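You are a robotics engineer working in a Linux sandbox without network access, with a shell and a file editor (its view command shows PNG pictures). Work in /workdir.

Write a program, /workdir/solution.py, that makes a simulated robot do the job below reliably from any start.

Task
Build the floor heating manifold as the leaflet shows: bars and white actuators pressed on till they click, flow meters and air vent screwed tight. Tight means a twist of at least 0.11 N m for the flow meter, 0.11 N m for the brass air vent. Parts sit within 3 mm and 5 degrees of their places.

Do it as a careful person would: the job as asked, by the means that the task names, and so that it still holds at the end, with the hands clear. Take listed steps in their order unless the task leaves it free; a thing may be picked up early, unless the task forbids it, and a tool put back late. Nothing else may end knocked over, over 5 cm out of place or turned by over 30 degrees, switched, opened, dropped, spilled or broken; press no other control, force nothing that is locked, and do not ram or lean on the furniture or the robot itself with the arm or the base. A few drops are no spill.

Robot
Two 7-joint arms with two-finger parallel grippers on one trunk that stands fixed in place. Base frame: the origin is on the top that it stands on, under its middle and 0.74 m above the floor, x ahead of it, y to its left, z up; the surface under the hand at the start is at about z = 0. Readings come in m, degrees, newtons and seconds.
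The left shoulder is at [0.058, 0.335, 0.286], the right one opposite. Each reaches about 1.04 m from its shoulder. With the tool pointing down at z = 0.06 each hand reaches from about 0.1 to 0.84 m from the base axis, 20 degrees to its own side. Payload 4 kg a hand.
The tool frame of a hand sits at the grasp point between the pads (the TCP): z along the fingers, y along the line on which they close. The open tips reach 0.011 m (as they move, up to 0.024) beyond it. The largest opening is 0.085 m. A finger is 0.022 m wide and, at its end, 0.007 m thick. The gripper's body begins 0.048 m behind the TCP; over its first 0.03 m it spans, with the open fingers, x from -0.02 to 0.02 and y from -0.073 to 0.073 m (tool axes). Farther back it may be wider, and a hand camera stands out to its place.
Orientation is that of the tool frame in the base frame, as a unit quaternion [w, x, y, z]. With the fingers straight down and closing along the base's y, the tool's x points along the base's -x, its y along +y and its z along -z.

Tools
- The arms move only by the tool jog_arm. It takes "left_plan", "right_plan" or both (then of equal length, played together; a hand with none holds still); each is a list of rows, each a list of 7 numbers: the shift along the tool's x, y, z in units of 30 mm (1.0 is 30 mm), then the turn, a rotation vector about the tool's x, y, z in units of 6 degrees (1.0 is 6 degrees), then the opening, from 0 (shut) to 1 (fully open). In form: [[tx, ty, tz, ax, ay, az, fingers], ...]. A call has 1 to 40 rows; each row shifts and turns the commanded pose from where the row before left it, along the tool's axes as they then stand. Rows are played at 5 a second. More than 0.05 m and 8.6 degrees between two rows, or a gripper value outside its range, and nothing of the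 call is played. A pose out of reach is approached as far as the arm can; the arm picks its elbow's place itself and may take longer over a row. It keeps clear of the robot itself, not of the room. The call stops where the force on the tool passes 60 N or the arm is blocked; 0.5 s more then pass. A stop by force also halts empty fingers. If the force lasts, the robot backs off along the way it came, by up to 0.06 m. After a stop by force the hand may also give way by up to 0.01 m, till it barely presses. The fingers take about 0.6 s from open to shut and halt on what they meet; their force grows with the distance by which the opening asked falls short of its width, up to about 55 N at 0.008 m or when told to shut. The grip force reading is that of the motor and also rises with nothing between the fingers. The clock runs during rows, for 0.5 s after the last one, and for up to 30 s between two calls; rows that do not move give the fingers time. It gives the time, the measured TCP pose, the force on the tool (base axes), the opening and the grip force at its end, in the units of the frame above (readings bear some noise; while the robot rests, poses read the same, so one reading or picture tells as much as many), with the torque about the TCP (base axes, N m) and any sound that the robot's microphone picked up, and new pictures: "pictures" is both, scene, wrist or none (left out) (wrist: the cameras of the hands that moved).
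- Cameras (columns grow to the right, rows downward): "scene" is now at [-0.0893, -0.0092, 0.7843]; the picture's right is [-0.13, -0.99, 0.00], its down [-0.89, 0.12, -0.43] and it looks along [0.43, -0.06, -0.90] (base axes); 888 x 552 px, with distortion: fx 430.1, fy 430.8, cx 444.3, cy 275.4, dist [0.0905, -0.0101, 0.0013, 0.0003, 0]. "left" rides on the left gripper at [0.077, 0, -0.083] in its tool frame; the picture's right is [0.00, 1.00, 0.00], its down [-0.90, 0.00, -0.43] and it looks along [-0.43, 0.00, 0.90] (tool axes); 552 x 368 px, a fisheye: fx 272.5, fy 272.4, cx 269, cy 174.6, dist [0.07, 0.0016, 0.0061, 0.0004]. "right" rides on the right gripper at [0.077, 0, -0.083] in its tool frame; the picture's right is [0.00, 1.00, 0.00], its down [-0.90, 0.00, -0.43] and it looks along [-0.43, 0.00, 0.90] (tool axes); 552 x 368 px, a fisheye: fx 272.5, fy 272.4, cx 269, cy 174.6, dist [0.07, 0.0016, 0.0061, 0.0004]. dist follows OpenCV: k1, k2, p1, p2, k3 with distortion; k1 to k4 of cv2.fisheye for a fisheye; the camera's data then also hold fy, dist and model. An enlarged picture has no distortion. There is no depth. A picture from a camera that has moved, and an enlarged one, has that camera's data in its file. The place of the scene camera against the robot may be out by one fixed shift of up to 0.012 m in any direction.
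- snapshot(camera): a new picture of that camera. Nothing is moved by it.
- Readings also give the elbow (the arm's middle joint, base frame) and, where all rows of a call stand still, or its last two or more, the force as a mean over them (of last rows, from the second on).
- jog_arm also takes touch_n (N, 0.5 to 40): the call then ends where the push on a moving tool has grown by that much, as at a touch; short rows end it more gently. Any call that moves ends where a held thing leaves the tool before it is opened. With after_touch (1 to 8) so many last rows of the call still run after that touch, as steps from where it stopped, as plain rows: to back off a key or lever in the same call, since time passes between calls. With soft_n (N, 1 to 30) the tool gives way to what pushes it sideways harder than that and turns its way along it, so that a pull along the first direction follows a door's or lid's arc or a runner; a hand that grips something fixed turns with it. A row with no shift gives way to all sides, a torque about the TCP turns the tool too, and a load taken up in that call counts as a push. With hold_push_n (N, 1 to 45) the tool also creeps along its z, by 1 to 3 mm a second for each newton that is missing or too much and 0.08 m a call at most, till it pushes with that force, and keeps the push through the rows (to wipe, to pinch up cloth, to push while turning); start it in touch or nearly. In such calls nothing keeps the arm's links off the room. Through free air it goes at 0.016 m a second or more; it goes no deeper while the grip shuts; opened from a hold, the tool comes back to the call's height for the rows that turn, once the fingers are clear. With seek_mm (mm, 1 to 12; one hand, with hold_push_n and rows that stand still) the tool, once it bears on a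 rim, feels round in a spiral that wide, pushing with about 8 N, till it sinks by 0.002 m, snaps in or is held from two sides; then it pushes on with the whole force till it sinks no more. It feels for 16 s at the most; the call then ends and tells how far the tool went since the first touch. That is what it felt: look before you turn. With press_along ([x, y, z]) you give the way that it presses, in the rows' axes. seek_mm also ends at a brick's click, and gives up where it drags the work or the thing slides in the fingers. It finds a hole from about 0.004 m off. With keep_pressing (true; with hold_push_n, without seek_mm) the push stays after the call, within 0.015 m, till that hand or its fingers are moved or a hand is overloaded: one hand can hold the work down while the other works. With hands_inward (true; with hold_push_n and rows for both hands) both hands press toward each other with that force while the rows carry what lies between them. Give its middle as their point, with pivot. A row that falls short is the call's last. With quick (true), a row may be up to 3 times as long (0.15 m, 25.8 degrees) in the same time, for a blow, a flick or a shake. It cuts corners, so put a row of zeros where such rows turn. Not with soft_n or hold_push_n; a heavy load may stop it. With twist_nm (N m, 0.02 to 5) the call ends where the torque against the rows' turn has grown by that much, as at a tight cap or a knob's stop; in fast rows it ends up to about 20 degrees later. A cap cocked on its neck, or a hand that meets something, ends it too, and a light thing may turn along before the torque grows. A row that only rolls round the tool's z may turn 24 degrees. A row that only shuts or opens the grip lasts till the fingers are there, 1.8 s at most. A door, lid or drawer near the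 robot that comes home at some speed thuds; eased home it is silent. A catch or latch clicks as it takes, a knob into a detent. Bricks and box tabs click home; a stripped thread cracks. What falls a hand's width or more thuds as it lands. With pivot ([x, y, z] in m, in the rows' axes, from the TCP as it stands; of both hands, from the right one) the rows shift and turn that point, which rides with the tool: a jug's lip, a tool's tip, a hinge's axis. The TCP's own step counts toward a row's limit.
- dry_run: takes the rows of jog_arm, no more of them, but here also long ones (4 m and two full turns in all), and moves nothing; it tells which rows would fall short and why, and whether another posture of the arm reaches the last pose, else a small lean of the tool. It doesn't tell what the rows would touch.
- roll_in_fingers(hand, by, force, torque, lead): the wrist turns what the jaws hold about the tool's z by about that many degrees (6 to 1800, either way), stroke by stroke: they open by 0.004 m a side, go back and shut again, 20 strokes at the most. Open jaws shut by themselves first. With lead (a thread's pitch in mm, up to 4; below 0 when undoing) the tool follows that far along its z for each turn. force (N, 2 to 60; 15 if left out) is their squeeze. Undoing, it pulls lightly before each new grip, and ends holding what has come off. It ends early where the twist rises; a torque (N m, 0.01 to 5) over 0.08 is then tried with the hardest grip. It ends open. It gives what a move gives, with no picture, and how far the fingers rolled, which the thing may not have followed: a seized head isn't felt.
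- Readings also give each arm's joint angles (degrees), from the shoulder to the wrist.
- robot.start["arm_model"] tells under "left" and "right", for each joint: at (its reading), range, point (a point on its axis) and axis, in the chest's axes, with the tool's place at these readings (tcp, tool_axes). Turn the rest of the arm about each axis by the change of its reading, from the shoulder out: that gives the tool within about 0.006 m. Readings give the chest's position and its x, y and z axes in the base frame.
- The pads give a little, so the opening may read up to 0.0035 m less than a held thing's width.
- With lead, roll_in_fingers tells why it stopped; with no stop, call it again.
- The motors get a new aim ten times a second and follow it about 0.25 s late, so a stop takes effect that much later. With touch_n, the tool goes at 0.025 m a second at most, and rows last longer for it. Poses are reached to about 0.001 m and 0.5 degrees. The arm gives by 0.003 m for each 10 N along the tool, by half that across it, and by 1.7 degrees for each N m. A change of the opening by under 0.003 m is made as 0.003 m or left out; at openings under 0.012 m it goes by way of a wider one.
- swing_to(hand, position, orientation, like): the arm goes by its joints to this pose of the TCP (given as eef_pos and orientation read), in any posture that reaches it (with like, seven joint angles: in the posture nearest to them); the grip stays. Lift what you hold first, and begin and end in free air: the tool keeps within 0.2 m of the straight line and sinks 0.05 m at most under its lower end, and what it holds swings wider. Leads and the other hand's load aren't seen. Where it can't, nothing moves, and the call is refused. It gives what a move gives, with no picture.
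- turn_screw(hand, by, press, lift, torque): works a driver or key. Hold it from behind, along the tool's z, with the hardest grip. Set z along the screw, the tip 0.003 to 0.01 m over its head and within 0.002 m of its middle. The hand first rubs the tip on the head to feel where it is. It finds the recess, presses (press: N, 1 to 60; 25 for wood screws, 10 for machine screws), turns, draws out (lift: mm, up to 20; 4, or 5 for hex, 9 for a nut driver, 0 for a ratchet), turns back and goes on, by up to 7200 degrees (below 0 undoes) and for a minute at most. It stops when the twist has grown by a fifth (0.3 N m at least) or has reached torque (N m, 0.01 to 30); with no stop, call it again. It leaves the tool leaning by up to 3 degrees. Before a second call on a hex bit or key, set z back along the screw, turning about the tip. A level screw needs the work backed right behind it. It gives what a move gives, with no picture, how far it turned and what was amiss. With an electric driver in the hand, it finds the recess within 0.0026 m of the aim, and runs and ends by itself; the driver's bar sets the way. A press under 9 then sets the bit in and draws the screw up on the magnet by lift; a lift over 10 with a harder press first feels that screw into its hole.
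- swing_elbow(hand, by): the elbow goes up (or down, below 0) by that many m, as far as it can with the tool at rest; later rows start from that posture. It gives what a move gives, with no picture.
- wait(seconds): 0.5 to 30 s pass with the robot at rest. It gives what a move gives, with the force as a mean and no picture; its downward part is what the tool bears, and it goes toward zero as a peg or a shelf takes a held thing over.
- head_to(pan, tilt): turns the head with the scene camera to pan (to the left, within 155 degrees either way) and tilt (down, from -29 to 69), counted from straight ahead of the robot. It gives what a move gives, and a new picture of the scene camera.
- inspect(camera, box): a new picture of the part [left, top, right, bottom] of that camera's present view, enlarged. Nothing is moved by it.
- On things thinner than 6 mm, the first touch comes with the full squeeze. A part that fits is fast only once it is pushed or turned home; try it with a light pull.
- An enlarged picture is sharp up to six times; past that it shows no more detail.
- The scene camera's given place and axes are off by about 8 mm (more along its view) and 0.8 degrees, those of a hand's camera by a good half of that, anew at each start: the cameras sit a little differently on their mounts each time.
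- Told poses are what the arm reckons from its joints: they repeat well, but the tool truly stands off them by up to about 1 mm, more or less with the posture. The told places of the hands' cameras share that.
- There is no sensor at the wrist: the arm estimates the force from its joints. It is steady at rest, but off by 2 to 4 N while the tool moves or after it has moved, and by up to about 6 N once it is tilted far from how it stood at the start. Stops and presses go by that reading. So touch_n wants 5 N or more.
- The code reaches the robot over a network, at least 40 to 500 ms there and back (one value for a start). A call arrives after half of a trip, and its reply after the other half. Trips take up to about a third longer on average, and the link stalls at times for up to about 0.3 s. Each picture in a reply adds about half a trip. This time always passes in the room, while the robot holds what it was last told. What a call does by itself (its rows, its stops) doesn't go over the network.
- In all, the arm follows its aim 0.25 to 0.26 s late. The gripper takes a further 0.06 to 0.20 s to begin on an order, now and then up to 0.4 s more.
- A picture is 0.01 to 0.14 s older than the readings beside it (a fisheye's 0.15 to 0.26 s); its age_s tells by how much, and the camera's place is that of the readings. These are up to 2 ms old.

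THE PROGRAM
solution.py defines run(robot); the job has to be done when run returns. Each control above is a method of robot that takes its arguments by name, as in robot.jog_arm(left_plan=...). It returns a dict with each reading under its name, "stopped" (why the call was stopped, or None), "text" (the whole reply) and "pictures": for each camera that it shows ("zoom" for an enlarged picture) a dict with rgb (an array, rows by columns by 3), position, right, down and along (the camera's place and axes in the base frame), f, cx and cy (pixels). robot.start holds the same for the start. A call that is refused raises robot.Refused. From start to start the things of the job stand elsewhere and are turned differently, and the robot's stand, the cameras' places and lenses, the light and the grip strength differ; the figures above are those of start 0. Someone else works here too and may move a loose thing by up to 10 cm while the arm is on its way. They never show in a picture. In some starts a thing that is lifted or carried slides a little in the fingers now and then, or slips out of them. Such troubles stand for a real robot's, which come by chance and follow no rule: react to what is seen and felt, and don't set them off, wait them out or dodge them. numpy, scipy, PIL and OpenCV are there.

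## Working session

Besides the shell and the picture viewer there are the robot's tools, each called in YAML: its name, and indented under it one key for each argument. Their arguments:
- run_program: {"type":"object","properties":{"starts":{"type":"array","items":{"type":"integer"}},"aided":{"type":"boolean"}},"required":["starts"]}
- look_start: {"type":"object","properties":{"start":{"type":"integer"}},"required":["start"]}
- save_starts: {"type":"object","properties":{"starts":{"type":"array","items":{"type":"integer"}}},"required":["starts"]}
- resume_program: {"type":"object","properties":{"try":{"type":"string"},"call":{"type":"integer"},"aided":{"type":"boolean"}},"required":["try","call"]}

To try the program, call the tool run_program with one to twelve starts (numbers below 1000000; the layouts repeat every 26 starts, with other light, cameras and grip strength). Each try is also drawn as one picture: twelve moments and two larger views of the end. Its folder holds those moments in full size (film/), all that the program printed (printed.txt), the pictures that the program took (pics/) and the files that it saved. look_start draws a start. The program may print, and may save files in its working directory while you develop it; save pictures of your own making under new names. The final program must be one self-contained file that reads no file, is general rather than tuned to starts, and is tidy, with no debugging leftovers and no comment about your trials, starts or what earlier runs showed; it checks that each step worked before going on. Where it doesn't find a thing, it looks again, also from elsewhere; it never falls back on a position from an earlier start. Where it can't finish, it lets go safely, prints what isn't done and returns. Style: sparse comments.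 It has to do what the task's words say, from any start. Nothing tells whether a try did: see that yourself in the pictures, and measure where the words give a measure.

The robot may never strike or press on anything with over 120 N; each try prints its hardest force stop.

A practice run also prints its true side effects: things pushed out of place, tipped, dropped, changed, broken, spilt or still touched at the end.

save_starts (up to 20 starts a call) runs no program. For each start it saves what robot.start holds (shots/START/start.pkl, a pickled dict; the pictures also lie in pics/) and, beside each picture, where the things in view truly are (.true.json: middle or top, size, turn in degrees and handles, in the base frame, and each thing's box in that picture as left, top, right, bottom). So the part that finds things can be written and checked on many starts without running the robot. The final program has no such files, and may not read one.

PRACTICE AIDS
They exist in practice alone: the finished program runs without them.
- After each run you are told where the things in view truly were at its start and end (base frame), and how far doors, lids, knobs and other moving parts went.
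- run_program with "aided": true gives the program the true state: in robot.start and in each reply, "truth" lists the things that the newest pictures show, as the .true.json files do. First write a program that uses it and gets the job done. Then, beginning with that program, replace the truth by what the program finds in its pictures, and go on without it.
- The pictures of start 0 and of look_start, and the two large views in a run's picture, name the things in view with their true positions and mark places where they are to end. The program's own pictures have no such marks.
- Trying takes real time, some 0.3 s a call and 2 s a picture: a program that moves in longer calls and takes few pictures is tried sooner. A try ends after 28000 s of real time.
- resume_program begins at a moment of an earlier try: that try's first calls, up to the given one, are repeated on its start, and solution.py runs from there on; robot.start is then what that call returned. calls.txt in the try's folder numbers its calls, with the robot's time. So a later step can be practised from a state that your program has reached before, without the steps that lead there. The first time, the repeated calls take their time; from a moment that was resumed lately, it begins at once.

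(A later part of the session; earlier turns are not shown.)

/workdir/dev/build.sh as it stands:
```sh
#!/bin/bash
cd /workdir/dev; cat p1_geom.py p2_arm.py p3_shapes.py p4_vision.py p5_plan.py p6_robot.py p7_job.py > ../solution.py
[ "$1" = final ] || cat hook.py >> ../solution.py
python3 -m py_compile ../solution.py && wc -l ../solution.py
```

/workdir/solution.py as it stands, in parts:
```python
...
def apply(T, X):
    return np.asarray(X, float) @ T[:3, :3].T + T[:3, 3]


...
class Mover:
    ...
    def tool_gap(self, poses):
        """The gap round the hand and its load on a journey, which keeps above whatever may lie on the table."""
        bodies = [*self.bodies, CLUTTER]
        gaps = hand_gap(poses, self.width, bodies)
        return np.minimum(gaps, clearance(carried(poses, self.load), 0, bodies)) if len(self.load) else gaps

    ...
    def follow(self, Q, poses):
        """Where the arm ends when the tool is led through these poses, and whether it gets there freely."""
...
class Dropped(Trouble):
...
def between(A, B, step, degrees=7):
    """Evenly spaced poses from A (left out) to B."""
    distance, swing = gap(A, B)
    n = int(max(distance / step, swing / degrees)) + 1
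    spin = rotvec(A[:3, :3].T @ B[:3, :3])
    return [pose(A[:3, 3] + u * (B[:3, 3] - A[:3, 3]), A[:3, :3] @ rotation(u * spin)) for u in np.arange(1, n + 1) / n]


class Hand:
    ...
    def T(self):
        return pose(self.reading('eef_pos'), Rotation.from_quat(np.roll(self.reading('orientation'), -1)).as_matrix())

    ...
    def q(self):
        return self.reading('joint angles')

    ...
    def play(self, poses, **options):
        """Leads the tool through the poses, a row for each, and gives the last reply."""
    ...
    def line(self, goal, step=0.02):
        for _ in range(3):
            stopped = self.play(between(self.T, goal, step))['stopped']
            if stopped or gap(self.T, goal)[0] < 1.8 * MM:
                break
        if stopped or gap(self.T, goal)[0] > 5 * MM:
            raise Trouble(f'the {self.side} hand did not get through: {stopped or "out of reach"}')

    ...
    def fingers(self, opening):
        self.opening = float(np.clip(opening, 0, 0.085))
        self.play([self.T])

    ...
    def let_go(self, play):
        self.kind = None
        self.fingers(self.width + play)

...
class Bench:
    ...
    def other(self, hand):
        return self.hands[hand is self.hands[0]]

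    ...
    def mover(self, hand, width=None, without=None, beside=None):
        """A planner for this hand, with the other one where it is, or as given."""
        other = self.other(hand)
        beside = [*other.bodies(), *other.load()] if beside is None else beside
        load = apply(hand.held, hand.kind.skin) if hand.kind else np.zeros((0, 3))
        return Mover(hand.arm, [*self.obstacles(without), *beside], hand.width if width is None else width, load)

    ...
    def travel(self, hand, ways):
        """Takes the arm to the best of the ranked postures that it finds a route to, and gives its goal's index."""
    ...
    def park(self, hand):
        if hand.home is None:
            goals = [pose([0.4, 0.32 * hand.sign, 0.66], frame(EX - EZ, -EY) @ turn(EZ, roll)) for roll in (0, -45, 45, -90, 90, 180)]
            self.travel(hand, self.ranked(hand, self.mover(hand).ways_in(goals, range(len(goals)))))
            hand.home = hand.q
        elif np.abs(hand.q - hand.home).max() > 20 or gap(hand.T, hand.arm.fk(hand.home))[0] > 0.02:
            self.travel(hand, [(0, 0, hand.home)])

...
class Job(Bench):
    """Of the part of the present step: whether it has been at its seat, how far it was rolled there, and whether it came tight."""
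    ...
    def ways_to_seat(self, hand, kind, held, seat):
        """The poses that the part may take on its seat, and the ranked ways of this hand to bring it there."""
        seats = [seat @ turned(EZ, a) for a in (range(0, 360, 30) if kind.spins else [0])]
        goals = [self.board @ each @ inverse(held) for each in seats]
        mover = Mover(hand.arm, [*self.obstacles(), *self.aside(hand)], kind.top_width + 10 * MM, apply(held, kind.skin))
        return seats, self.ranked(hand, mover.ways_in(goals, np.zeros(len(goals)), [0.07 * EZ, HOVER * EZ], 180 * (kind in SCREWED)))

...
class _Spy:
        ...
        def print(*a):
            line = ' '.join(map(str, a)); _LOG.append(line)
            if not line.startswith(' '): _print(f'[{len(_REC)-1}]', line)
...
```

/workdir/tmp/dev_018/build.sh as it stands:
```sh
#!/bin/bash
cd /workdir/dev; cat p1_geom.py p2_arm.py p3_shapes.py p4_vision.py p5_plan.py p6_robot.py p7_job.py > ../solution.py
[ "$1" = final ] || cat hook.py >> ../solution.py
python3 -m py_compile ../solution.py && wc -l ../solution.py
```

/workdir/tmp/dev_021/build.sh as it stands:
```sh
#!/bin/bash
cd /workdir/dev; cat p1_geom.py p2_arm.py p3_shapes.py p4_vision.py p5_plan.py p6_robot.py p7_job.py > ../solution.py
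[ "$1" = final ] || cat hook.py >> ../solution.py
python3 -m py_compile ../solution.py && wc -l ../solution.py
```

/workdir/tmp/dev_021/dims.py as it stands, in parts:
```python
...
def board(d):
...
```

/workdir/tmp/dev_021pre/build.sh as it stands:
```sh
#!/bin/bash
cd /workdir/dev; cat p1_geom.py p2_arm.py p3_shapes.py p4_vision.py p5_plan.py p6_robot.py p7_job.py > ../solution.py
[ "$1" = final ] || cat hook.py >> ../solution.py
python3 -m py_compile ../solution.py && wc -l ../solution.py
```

```bash
cd /workdir && cat > dev/stress.py <<'E'


# ---- dev: lets parts fall between the bars on purpose, to exercise the recovery
_set_on, _FELL, _DICE = Job.set_on, set(), []
def _falling(self, hand, seat):
    if not _DICE: _DICE.append(np.random.default_rng(int(abs(self.board[1, 3]) * 1e7)))
    dice = _DICE[0]
    if len(self.fitted) not in _FELL and len(self.fitted) > 1:
        _FELL.add(len(self.fitted))
        if dice.random() < 0.7:
            seats, ways = self.ways_to_seat(hand, hand.kind, hand.held, seat)
            self.park(self.other(hand))
            self.at_seat, self.rolled, self.tight, self.link.clicked = True, 0, False, False
            self.travel(hand, ways)
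            for _ in range(30):
                goal = hand.T.copy(); goal[:2, 3] = self.board[:2, 3] + dice.uniform(-1, 1, 2) * [0.035, 0.1]
                m = self.mover(hand)
                if m.tool_gap(np.array(between(hand.T, goal, 0.01))).min() > 0.006 and m.follow(hand.q[None], [goal[None]])[1][0]: break
            else: goal = hand.T
            hand.line(goal)
            kind, place = hand.kind, apply(hand.T @ hand.held, hand.kind.middle)
            hand.let_go(0.012); hand.play([hand.T] * 5); hand.fingers(0)
            print(f'DROPPED ON PURPOSE {kind.name} at', (place - self.board[:3, 3]) * 1000)
            raise Dropped(kind, place)
    return _set_on(self, hand, seat)
Job.set_on = _falling
_persist = Job.persist
Job.persist = lambda self, name, step, tries: _persist(self, name, step, min(tries, 6))
E
dev/build.sh && cat dev/stress.py >> solution.py && python3 -m py_compile solution.py && rm -rf tmp/dev_022 && cp -r dev tmp/dev_022
```

```text
2015 ../solution.py
```

run_program:
  starts: [12,17,1,5,22,7]
  aided: true

```text
start 12: the program ran to its end; ended at 2078 s after 763 calls; force stops 0; side effects: none; picture: runs/022_start12/film.png
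truly, at the start (base frame, m): red manifold bar middle [0.38, 0.114, 0.018], turned 178.0 degrees; blue manifold bar middle [0.29, -0.476, 0.018], turned -91.0 degrees; flow meter middle [0.129, 0.028, 0.012], turned -120.0 degrees; valve actuator middle [0.173, -0.279, 0.02], turned 161.0 degrees; flow meter middle [0.187, 0.116, 0.012], turned 160.0 degrees; valve actuator middle [0.281, -0.672, 0.02], turned 68.0 degrees; flow meter middle [0.119, 0.198, 0.012], turned 104.0 degrees; valve actuator middle [0.195, -0.498, 0.02], turned 151.0 degrees; brass air vent middle [0.23, 0.002, 0.015], turned -34.0 degrees; manifold leaflet middle [0.565, -0.223, 0.133], turned -79.0 degrees
truly, at the end (base frame, m): red manifold bar middle [0.342, -0.171, 0.052], turned -90.0 degrees; blue manifold bar middle [0.248, -0.171, 0.052], turned -90.0 degrees; flow meter middle [0.342, -0.225, 0.095], turned 94.0 degrees; valve actuator middle [0.248, -0.125, 0.092], turned 105.0 degrees; flow meter middle [0.342, -0.125, 0.095], turned -27.0 degrees; valve actuator middle [0.248, -0.175, 0.092], turned 120.0 degrees; flow meter middle [0.342, -0.175, 0.095], turned -86.0 degrees; valve actuator middle [0.248, -0.225, 0.092], turned 58.0 degrees; brass air vent middle [0.342, -0.277, 0.094], turned 20.0 degrees
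[227] DROPPED ON PURPOSE flow meter at [ 33.8 -43.  164.9]
[227] flow meter: the flow meter slipped out of the fingers
[349] DROPPED ON PURPOSE flow meter at [ 26.  -16.8 165.3]
[349] flow meter: the flow meter slipped out of the fingers
[520] DROPPED ON PURPOSE actuator at [-16.5  42.1 162.4]
[520] actuator: the actuator slipped out of the fingers
[635] DROPPED ON PURPOSE actuator at [-17.4  40.6 162.8]
[635] actuator: the actuator slipped out of the fingers
[730] DROPPED ON PURPOSE actuator at [ 11.2 -21.7 162.3]
[730] actuator: the actuator slipped out of the fingers
[763] The manifold is built.
[763] calls 763 cpu 289 wall 2206

start 17: the program ran to its end; ended at 2507 s after 982 calls; force stops 0; side effects: mf actuator0 was dropped, not set down; mf actuator2 was dropped, not set down; mf vent was dropped, not set down; picture: runs/022_start17/film.png
truly, at the start (base frame, m): red manifold bar middle [0.313, 0.317, 0.018], turned 95.0 degrees; blue manifold bar middle [0.336, -0.491, 0.018], turned -88.0 degrees; flow meter middle [0.078, 0.102, 0.012], turned -84.0 degrees; valve actuator middle [0.434, -0.272, 0.02], turned 83.0 degrees; flow meter middle [0.126, -0.002, 0.012], turned 165.0 degrees; valve actuator middle [0.206, -0.252, 0.02], turned -19.0 degrees; flow meter middle [0.434, 0.224, 0.012], turned 80.0 degrees; valve actuator middle [0.071, -0.467, 0.02], turned -89.0 degrees; brass air vent middle [0.433, -0.008, 0.015], turned 166.0 degrees; manifold leaflet middle [0.583, 0.034, 0.133], turned -89.0 degrees
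truly, at the end (base frame, m): red manifold bar middle [0.342, -0.071, 0.053], turned -90.0 degrees; blue manifold bar middle [0.248, -0.071, 0.052], turned -90.0 degrees; flow meter middle [0.342, -0.125, 0.096], turned -20.0 degrees; valve actuator middle [0.248, -0.025, 0.092], turned 154.0 degrees; flow meter middle [0.342, -0.075, 0.096], turned 66.0 degrees; valve actuator middle [0.248, -0.075, 0.092], turned 69.0 degrees; flow meter middle [0.342, -0.025, 0.096], turned -55.0 degrees; valve actuator middle [0.248, -0.125, 0.092], turned 88.0 degrees; brass air vent middle [0.342, -0.177, 0.095], turned 89.0 degrees
[174] DROPPED ON PURPOSE flow meter at [ -8.2 -25.8 165.6]
[174] flow meter: the flow meter slipped out of the fingers
[189] flow meter: the fingers shut to 16 mm on the flow meter
[322] DROPPED ON PURPOSE flow meter at [ 14.4  31.8 165. ]
[322] flow meter: the flow meter slipped out of the fingers
[356] flow meter: the fingers found nothing to turn
[423] DROPPED ON PURPOSE flow meter at [ 26.  -21.9 165.7]
[423] flow meter: the flow meter slipped out of the fingers
[469] air vent: the air vent is not where it was
[512] DROPPED ON PURPOSE air vent at [ 18.  -63.6 164.3]
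[512] air vent: the air vent slipped out of the fingers
[648] DROPPED ON PURPOSE actuator at [-16.2  99.3 162.7]
[648] actuator: the actuator slipped out of the fingers
[774] DROPPED ON PURPOSE actuator at [ 13.8 -51.8 161.7]
[774] actuator: the actuator slipped out of the fingers
[904] DROPPED ON PURPOSE actuator at [-11.8  -1.2 162.1]
[904] actuator: the actuator slipped out of the fingers
[982] The manifold is built.
[982] calls 982 cpu 360 wall 2659

start 1: the program ran to its end; ended at 1738 s after 705 calls; force stops 0; side effects: none; picture: runs/022_start1/film.png
truly, at the start (base frame, m): red manifold bar middle [0.387, 0.395, 0.018], turned -25.0 degrees; blue manifold bar middle [0.325, -0.51, 0.018], turned -82.0 degrees; flow meter middle [0.139, 0.105, 0.012], turned 36.0 degrees; valve actuator middle [0.543, -0.331, 0.02], turned -56.0 degrees; flow meter middle [0.41, 0.016, 0.012], turned 78.0 degrees; valve actuator middle [0.083, -0.163, 0.02], turned 170.0 degrees; flow meter middle [0.274, 0.157, 0.012], turned -89.0 degrees; valve actuator middle [0.135, -0.428, 0.02], turned -89.0 degrees; brass air vent middle [0.326, 0.254, 0.015], turned 162.0 degrees; manifold leaflet middle [0.589, -0.007, 0.133], turned -87.0 degrees
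truly, at the end (base frame, m): red manifold bar middle [0.342, -0.071, 0.052], turned -90.0 degrees; blue manifold bar middle [0.248, -0.071, 0.052], turned -90.0 degrees; flow meter middle [0.342, -0.075, 0.095], turned 1.0 degrees; valve actuator middle [0.248, -0.025, 0.092], turned -30.0 degrees; flow meter middle [0.342, -0.125, 0.095], turned 46.0 degrees; valve actuator middle [0.248, -0.125, 0.092], turned -92.0 degrees; flow meter middle [0.342, -0.025, 0.095], turned 30.0 degrees; valve actuator middle [0.248, -0.075, 0.092], turned -120.0 degrees; brass air vent middle [0.342, -0.177, 0.094], turned -121.0 degrees
[287] DROPPED ON PURPOSE flow meter at [ -8.8 -50.  165.5]
[287] flow meter: the flow meter slipped out of the fingers
[296] flow meter: the flow meter is not where it was
[375] DROPPED ON PURPOSE air vent at [  23.1 -100.1  163.9]
[375] air vent: the air vent slipped out of the fingers
[465] DROPPED ON PURPOSE actuator at [ -8.7   1.  161.5]
[465] actuator: the actuator slipped out of the fingers
[531] DROPPED ON PURPOSE actuator at [ 33.   89.9 162. ]
[531] actuator: the actuator slipped out of the fingers
[654] DROPPED ON PURPOSE actuator at [  8.1 -74.9 163.2]
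[654] actuator: the actuator slipped out of the fingers
[705] The manifold is built.
[705] calls 705 cpu 272 wall 1892

start 5: the program ran to its end; ended at 2042 s after 806 calls; force stops 0; side effects: none; picture: runs/022_start5/film.png
truly, at the start (base frame, m): red manifold bar middle [0.34, 0.151, 0.018], turned -1.0 degrees; blue manifold bar middle [0.168, -0.529, 0.018], turned -15.0 degrees; flow meter middle [0.249, -0.056, 0.012], turned -15.0 degrees; valve actuator middle [0.253, -0.403, 0.02], turned -160.0 degrees; flow meter middle [0.041, 0.231, 0.012], turned 79.0 degrees; valve actuator middle [0.367, -0.524, 0.02], turned 157.0 degrees; flow meter middle [0.405, -0.006, 0.012], turned 158.0 degrees; valve actuator middle [0.017, -0.68, 0.02], turned -157.0 degrees; brass air vent middle [0.162, 0.002, 0.015], turned 48.0 degrees; manifold leaflet middle [0.518, -0.265, 0.133], turned -88.0 degrees
truly, at the end (base frame, m): red manifold bar middle [0.292, -0.221, 0.052], turned -90.0 degrees; blue manifold bar middle [0.198, -0.221, 0.052], turned -90.0 degrees; flow meter middle [0.292, -0.175, 0.095], turned 12.0 degrees; valve actuator middle [0.198, -0.225, 0.092], turned -7.0 degrees; flow meter middle [0.292, -0.275, 0.095], turned 31.0 degrees; valve actuator middle [0.198, -0.175, 0.092], turned -155.0 degrees; flow meter middle [0.292, -0.225, 0.095], turned 93.0 degrees; valve actuator middle [0.198, -0.275, 0.092], turned -131.0 degrees; brass air vent middle [0.292, -0.327, 0.094], turned 111.0 degrees
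[189] DROPPED ON PURPOSE flow meter at [  9.8  -0.4 165.4]
[189] flow meter: the flow meter slipped out of the fingers
[263] DROPPED ON PURPOSE flow meter at [ 17.3  38.  164.9]
[263] flow meter: the flow meter slipped out of the fingers
[364] air vent: the air vent is not where it was
[381] air vent: the air vent slipped out of the fingers
[429] DROPPED ON PURPOSE air vent at [-15.3  62.6 164.2]
[429] air vent: the air vent slipped out of the fingers
[564] actuator: the actuator slipped out of the fingers
[636] actuator: no way was found for the left hand
[664] DROPPED ON PURPOSE actuator at [ 21.4   5.3 161.4]
[664] actuator: the actuator slipped out of the fingers
[806] The manifold is built.
[806] calls 806 cpu 281 wall 2194

start 22: the program ran to its end; ended at 1789 s after 682 calls; force stops 0; side effects: none; picture: runs/022_start22/film.png
truly, at the start (base frame, m): red manifold bar middle [0.442, 0.101, 0.018], turned 154.0 degrees; blue manifold bar middle [0.295, -0.66, 0.018], turned 27.0 degrees; flow meter middle [0.43, -0.31, 0.012], turned -95.0 degrees; valve actuator middle [0.276, -0.451, 0.02], turned -101.0 degrees; flow meter middle [0.219, 0.098, 0.012], turned -127.0 degrees; valve actuator middle [0.407, -0.499, 0.02], turned 32.0 degrees; flow meter middle [0.223, -0.047, 0.012], turned -120.0 degrees; valve actuator middle [0.133, -0.494, 0.02], turned -129.0 degrees; brass air vent middle [0.353, -0.046, 0.015], turned 35.0 degrees; manifold leaflet middle [0.575, -0.224, 0.133], turned -86.0 degrees
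truly, at the end (base frame, m): red manifold bar middle [0.342, -0.221, 0.052], turned -90.0 degrees; blue manifold bar middle [0.248, -0.221, 0.052], turned -90.0 degrees; flow meter middle [0.342, -0.275, 0.095], turned 65.0 degrees; valve actuator middle [0.248, -0.225, 0.092], turned 109.0 degrees; flow meter middle [0.342, -0.225, 0.095], turned 39.0 degrees; valve actuator middle [0.248, -0.275, 0.092], turned -15.0 degrees; flow meter middle [0.342, -0.175, 0.095], turned -150.0 degrees; valve actuator middle [0.248, -0.175, 0.092], turned 48.0 degrees; brass air vent middle [0.342, -0.327, 0.094], turned -119.0 degrees
[228] DROPPED ON PURPOSE flow meter at [ 18.7 -16.9 165.3]
[228] flow meter: the flow meter slipped out of the fingers
[347] DROPPED ON PURPOSE flow meter at [ -7.   17.9 165.5]
[347] flow meter: the flow meter slipped out of the fingers
[476] DROPPED ON PURPOSE actuator at [-32.6   5.5 161.8]
[476] actuator: the actuator slipped out of the fingers
[646] DROPPED ON PURPOSE actuator at [ -9.3 -19.3 162.5]
[646] actuator: the actuator slipped out of the fingers
[682] The manifold is built.
[682] calls 682 cpu 294 wall 1963

start 7: the program ran to its end; ended at 2303 s after 785 calls; force stops 0; side effects: none; picture: runs/022_start7/film.png
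truly, at the start (base frame, m): red manifold bar middle [0.439, 0.212, 0.018], turned -82.0 degrees; blue manifold bar middle [0.411, -0.618, 0.018], turned -145.0 degrees; flow meter middle [0.249, 0.126, 0.012], turned -134.0 degrees; valve actuator middle [0.328, -0.429, 0.02], turned 40.0 degrees; flow meter middle [0.207, 0.03, 0.012], turned 57.0 degrees; valve actuator middle [0.171, -0.3, 0.02], turned 126.0 degrees; flow meter middle [0.351, 0.129, 0.012], turned 75.0 degrees; valve actuator middle [0.161, -0.55, 0.02], turned -25.0 degrees; brass air vent middle [0.104, 0.079, 0.015], turned 20.0 degrees; manifold leaflet middle [0.577, -0.154, 0.133], turned -91.0 degrees
truly, at the end (base frame, m): red manifold bar middle [0.342, -0.171, 0.052], turned -90.0 degrees; blue manifold bar middle [0.248, -0.171, 0.052], turned -90.0 degrees; flow meter middle [0.342, -0.175, 0.095], turned 32.0 degrees; valve actuator middle [0.248, -0.125, 0.092], turned -30.0 degrees; flow meter middle [0.342, -0.225, 0.095], turned 5.0 degrees; valve actuator middle [0.248, -0.225, 0.092], turned -140.0 degrees; flow meter middle [0.342, -0.125, 0.095], turned 13.0 degrees; valve actuator middle [0.248, -0.175, 0.092], turned -112.0 degrees; brass air vent middle [0.342, -0.277, 0.094], turned 94.0 degrees
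[174] DROPPED ON PURPOSE flow meter at [  4.8  51.5 165.7]
[174] flow meter: the flow meter slipped out of the fingers
[181] flow meter: the flow meter is not where it was
[262] DROPPED ON PURPOSE flow meter at [ 14.6   3.5 166.2]
[262] flow meter: the flow meter slipped out of the fingers
[445] DROPPED ON PURPOSE actuator at [-30.6  52.6 162.4]
[445] actuator: the actuator slipped out of the fingers
[561] DROPPED ON PURPOSE actuator at [ 12.8  61.9 162. ]
[561] actuator: the actuator slipped out of the fingers
[704] DROPPED ON PURPOSE actuator at [ 25.   98.  161.3]
[704] actuator: the actuator slipped out of the fingers
[785] The manifold is built.
[785] calls 785 cpu 277 wall 2297
```

```bash
cd /workdir; grep -h "pop" runs/02[0-2]_*/log.txt runs/01[6-9]*/log.txt | cut -c1-200; F='^        \|refit_board\|observe $\|stopped in row'; grep -v "$F" runs/022_start17/log.txt | awk '/\[322\] build/,/\[38[0-9]\]/' | cut -c1-190 | head -40
```

```text
      [354] roll_in_fingers heard: pop fingers rolled: 41.0 stopped: it has come off its thread and is still held
      [358] jog_arm heard: pop
  [322] build FAILED the flow meter slipped out of the fingers
flow meter: the flow meter slipped out of the fingers
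  [325] 804s cpu 0.1 travel left [399.7 319.8 660. ] z [ 7.1 -0.  -7.1] q [  5. -18.   0.  70.   3.  83.  -4.] cost 0.00 n 1
  [326] 807s cpu 0.0 travel right [390.3 -74.2 252.1] z [-4.4  0.  -9. ] q [ 28.  34.  -0.  76. -12.  94. -27.] cost 0.18 n 326
  [327] 807s cpu 0.9 on_seat NONE
  [328] 812s cpu 0.0 travel right [268.5 -84.  232.7] z [ 1.4  1.5 -9.8] q [ 44.  -0.  -6. 123.   1.  45.  -6.] cost 0.16 n 460
  [330] 817s cpu 0.0 travel right [270.6 -82.6 174.2] z [ 1.4  1.5 -9.8] q [ 51.   6.   1. 130.   2.  32.  -7.] cost 0.12 n 483
  [333] 833s cpu 0.0 travel right [299.3 -42.6 163.6] z [ 1.1  0.  -9.9] q [ 52.  17.  -3. 116.   8.  43. -60.] cost 5.95 n 278
  [337] 836s cpu 0.3 approach flow meter err [-0.2 -0.3 -0.2] tilt 0.0/0 F [1.  2.4 0.4]
  [339] 841s cpu 9.8 grip right w 24.3 p [-0.  -0.  42.6] axis [  6.   0. -57.]
  [342] 843s cpu 0.3 check_held right w 24.3 p [-0.1  0.4 42.4] axis [  6.1  -0.1 -57. ] score 0.49 err [-0.3 -0.4  0.2] tilt 0.1/0
  [344] 848s cpu 0.1 travel right [338.9 -76.8 178.8] z [ 0.9  0.5 -9.9] q [ 17.  18. -32. 115.  16.  45. -28.] cost 0.67 n 32
  [345] 848s cpu 0.3 check_held right w 24.3 p [-0.2  0.3 42.4] axis [  6.2  -0.  -57. ] score 0.48 err [-0.2 -0.9 -0.3] tilt 0.3/0
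  [347] 850s cpu 0.3 check_held right w 24.3 p [-0.   0.3 42.2] axis [  6.2   0.1 -57. ] score 0.48 err [ 0.7 -0.5  0.1] tilt 0.1/0
  [349] 854s cpu 1.2 set_on right over seat [-0.  -0.3  5.9] F [3.  0.2 1. ] q [ 23.  25. -26. 121.  24.  32. -37.]
  [353] 865s cpu 0.0 start_thread [-0.3  0.3 49.5] q [ 24.  28. -24. 114.  16.  42. -28.]
      [354] roll_in_fingers heard: pop fingers rolled: 41.0 stopped: it has come off its thread and is still held
      [355] roll_in_fingers heard: snap fingers rolled: 579.0
      [356] roll_in_fingers fingers rolled: 0.0 stopped: the grip shut on nothing
  [356] tighten FAILED the fingers found nothing to turn
  [356] build FAILED the fingers found nothing to turn
flow meter: the fingers found nothing to turn
      [358] jog_arm heard: pop
  [362] 962s cpu 0.1 travel right [260.6  37.6 180.8] z [ 4.3 -6.3 -6.4] q [  84.   48.    2.   78.   30.   94. -135.] cost 0.46 n 326
  [363] 962s cpu 0.9 on_seat score 0.78 lift 3.7 err [0.6 0.2 0.3] tilt 0.0/0
  [365] 972s cpu 0.1 travel right [ 399.5 -320.9  660.7] z [ 7.   0.  -7.1] q [  4. -18.   0.  70.   3.  83.  -3.] cost 0.00 n 1
  [369] 980s cpu 0.1 travel left [342.4 -75.4 232.3] z [ -0.   0. -10.] q [ 54.  29.  -1.  82.   1.  69. -86.] cost 0.53 n 25
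  [373] 983s cpu 0.3 approach flow meter err [-0.5 -0.6  0.3] tilt 0.0/0 F [-0.4 -0.6  2.9]
  [375] 988s cpu 1.1 grip left w 16.0 p [ 0.  0. 53.] axis [  0.    0.  -57.3]
      [376] roll_in_fingers fingers rolled: 534.0 stopped: the twist at the wrist rose to the torque asked for
  [376] 1031s cpu 0.0 tighten [341.3 -74.8 122.7] q [ 38.  39. -28.  92.  22.  54.  27.]
  [378] 1034s cpu 2.0 build ======== flow meter DONE rolled 1154.0
  [380] 1044s cpu 0.1 travel left [119.2  62.4 146.6] z [-1.4  1.5 -9.8] q [ 68.  18.  -4. 122.  -5.  52. 156.] cost 0.46 n 208
```

```bash
cd /workdir && for f in runs/01[89]_*/log.txt runs/02[12]_*/log.txt; do echo -n "$(grep -o 'snap' $f | wc -l)/$(grep -c 'bar DONE\|actuator DONE' $f) "; done; echo; grep -ho "heard: [a-z, ]*" runs/01[89]_*/log.txt runs/02*/log.txt | sort | uniq -c; F='travel\|^        \|refit_board\|observe $\|stopped in row'; grep -h -B6 "is not where it was$" runs/022_*/log.txt | grep -v "$F" | grep -v "^--\|build FAILED\|grip FAILED\|^flow\|^air" | cut -c1-170;  grep -h -B8 "no way was found" runs/022_start5/log.txt | cut -c1-200 | head -14
```

```text
2/2 5/5 2/2 5/5 5/5 5/5 5/5 5/5 5/5 5/5 0/0 5/5 5/5 5/5 5/5 5/5 5/5 5/5 5/5 5/5 5/5 2/2 2/2 5/5 5/5 5/5 5/5 5/5 6/5 5/5 5/5 5/5 
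      1 heard: pop
      1 heard: pop fingers rolled
    159 heard: snap
      1 heard: snap fingers rolled
     34 heard: thud
     14 heard: thud stopped 
      1 heard: thud, thud
      4 heard: thud, thud stopped 
  [292] 759s cpu 0.8 on_seat score 0.28 lift 7.5 err [  0.2 -49.3   8.1] tilt 0.0/0
  [296] approach FAILED the flow meter is not where it was
  [469] approach FAILED the air vent is not where it was
  [353] 1038s cpu 0.1 tighten [ 292.  -275.   122.1] q [ 63.  57. -18.  51.  16.  74.  56.]
  [355] 1041s cpu 15.7 build ======== flow meter DONE rolled 1106.0
  [364] approach FAILED the air vent is not where it was
  [177] 450s cpu 0.7 on_seat score 0.26 lift 6.5 err [41.5 -0.7 61.1] tilt 0.0/0
  [181] approach FAILED the flow meter is not where it was
  [615] 1642s cpu 0.6 observe 
        actuator 0.56 close [ 253.3 -402.8   20. ] err [0.3 0.2 0. ] tilt 90.0/90
  [618] 1651s cpu 0.0 travel right [ 249.  -431.8  142.7] z [-0.7  2.  -9.8] q [-91.  26. -69. 131.  21.  49.  28.] cost 3.56 n 108
  [622] 1654s cpu 0.3 approach actuator err [0.3 0.5 0. ] tilt 90.0/90 F [ 0.6 -0.3  0.8]
  [624] 1658s cpu 1.5 grip right w 39.2 p [-12.    0.   15.6] axis [57.3  0.  -0. ]
  [627] 1661s cpu 0.4 check_held right w 39.2 p [-12.7  -0.3  17.2] axis [57.3 -0.2 -0.1] score 0.60 err [-0.2  0.8 -0.3] tilt 89.9/90
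  [634] 1686s cpu 3.6 travel right [340.1  91.4 109.9] z [ 3.   6.4 -7.1] q [ 35.  36. -20. 135.   2. -32.  16.] cost 4.19 n 16
  [635] 1686s cpu 0.5 check_held right w 39.2 p [-12.7  -0.3  16.9] axis [57.2 -0.   2.7] score 0.79 err [ 0.3  0.8 -0.4] tilt 47.7/48
  [636] travel FAILED no way was found for the left hand
  [636] hand_over FAILED no way was found for the left hand
  [636] build FAILED no way was found for the left hand
actuator: no way was found for the left hand
```

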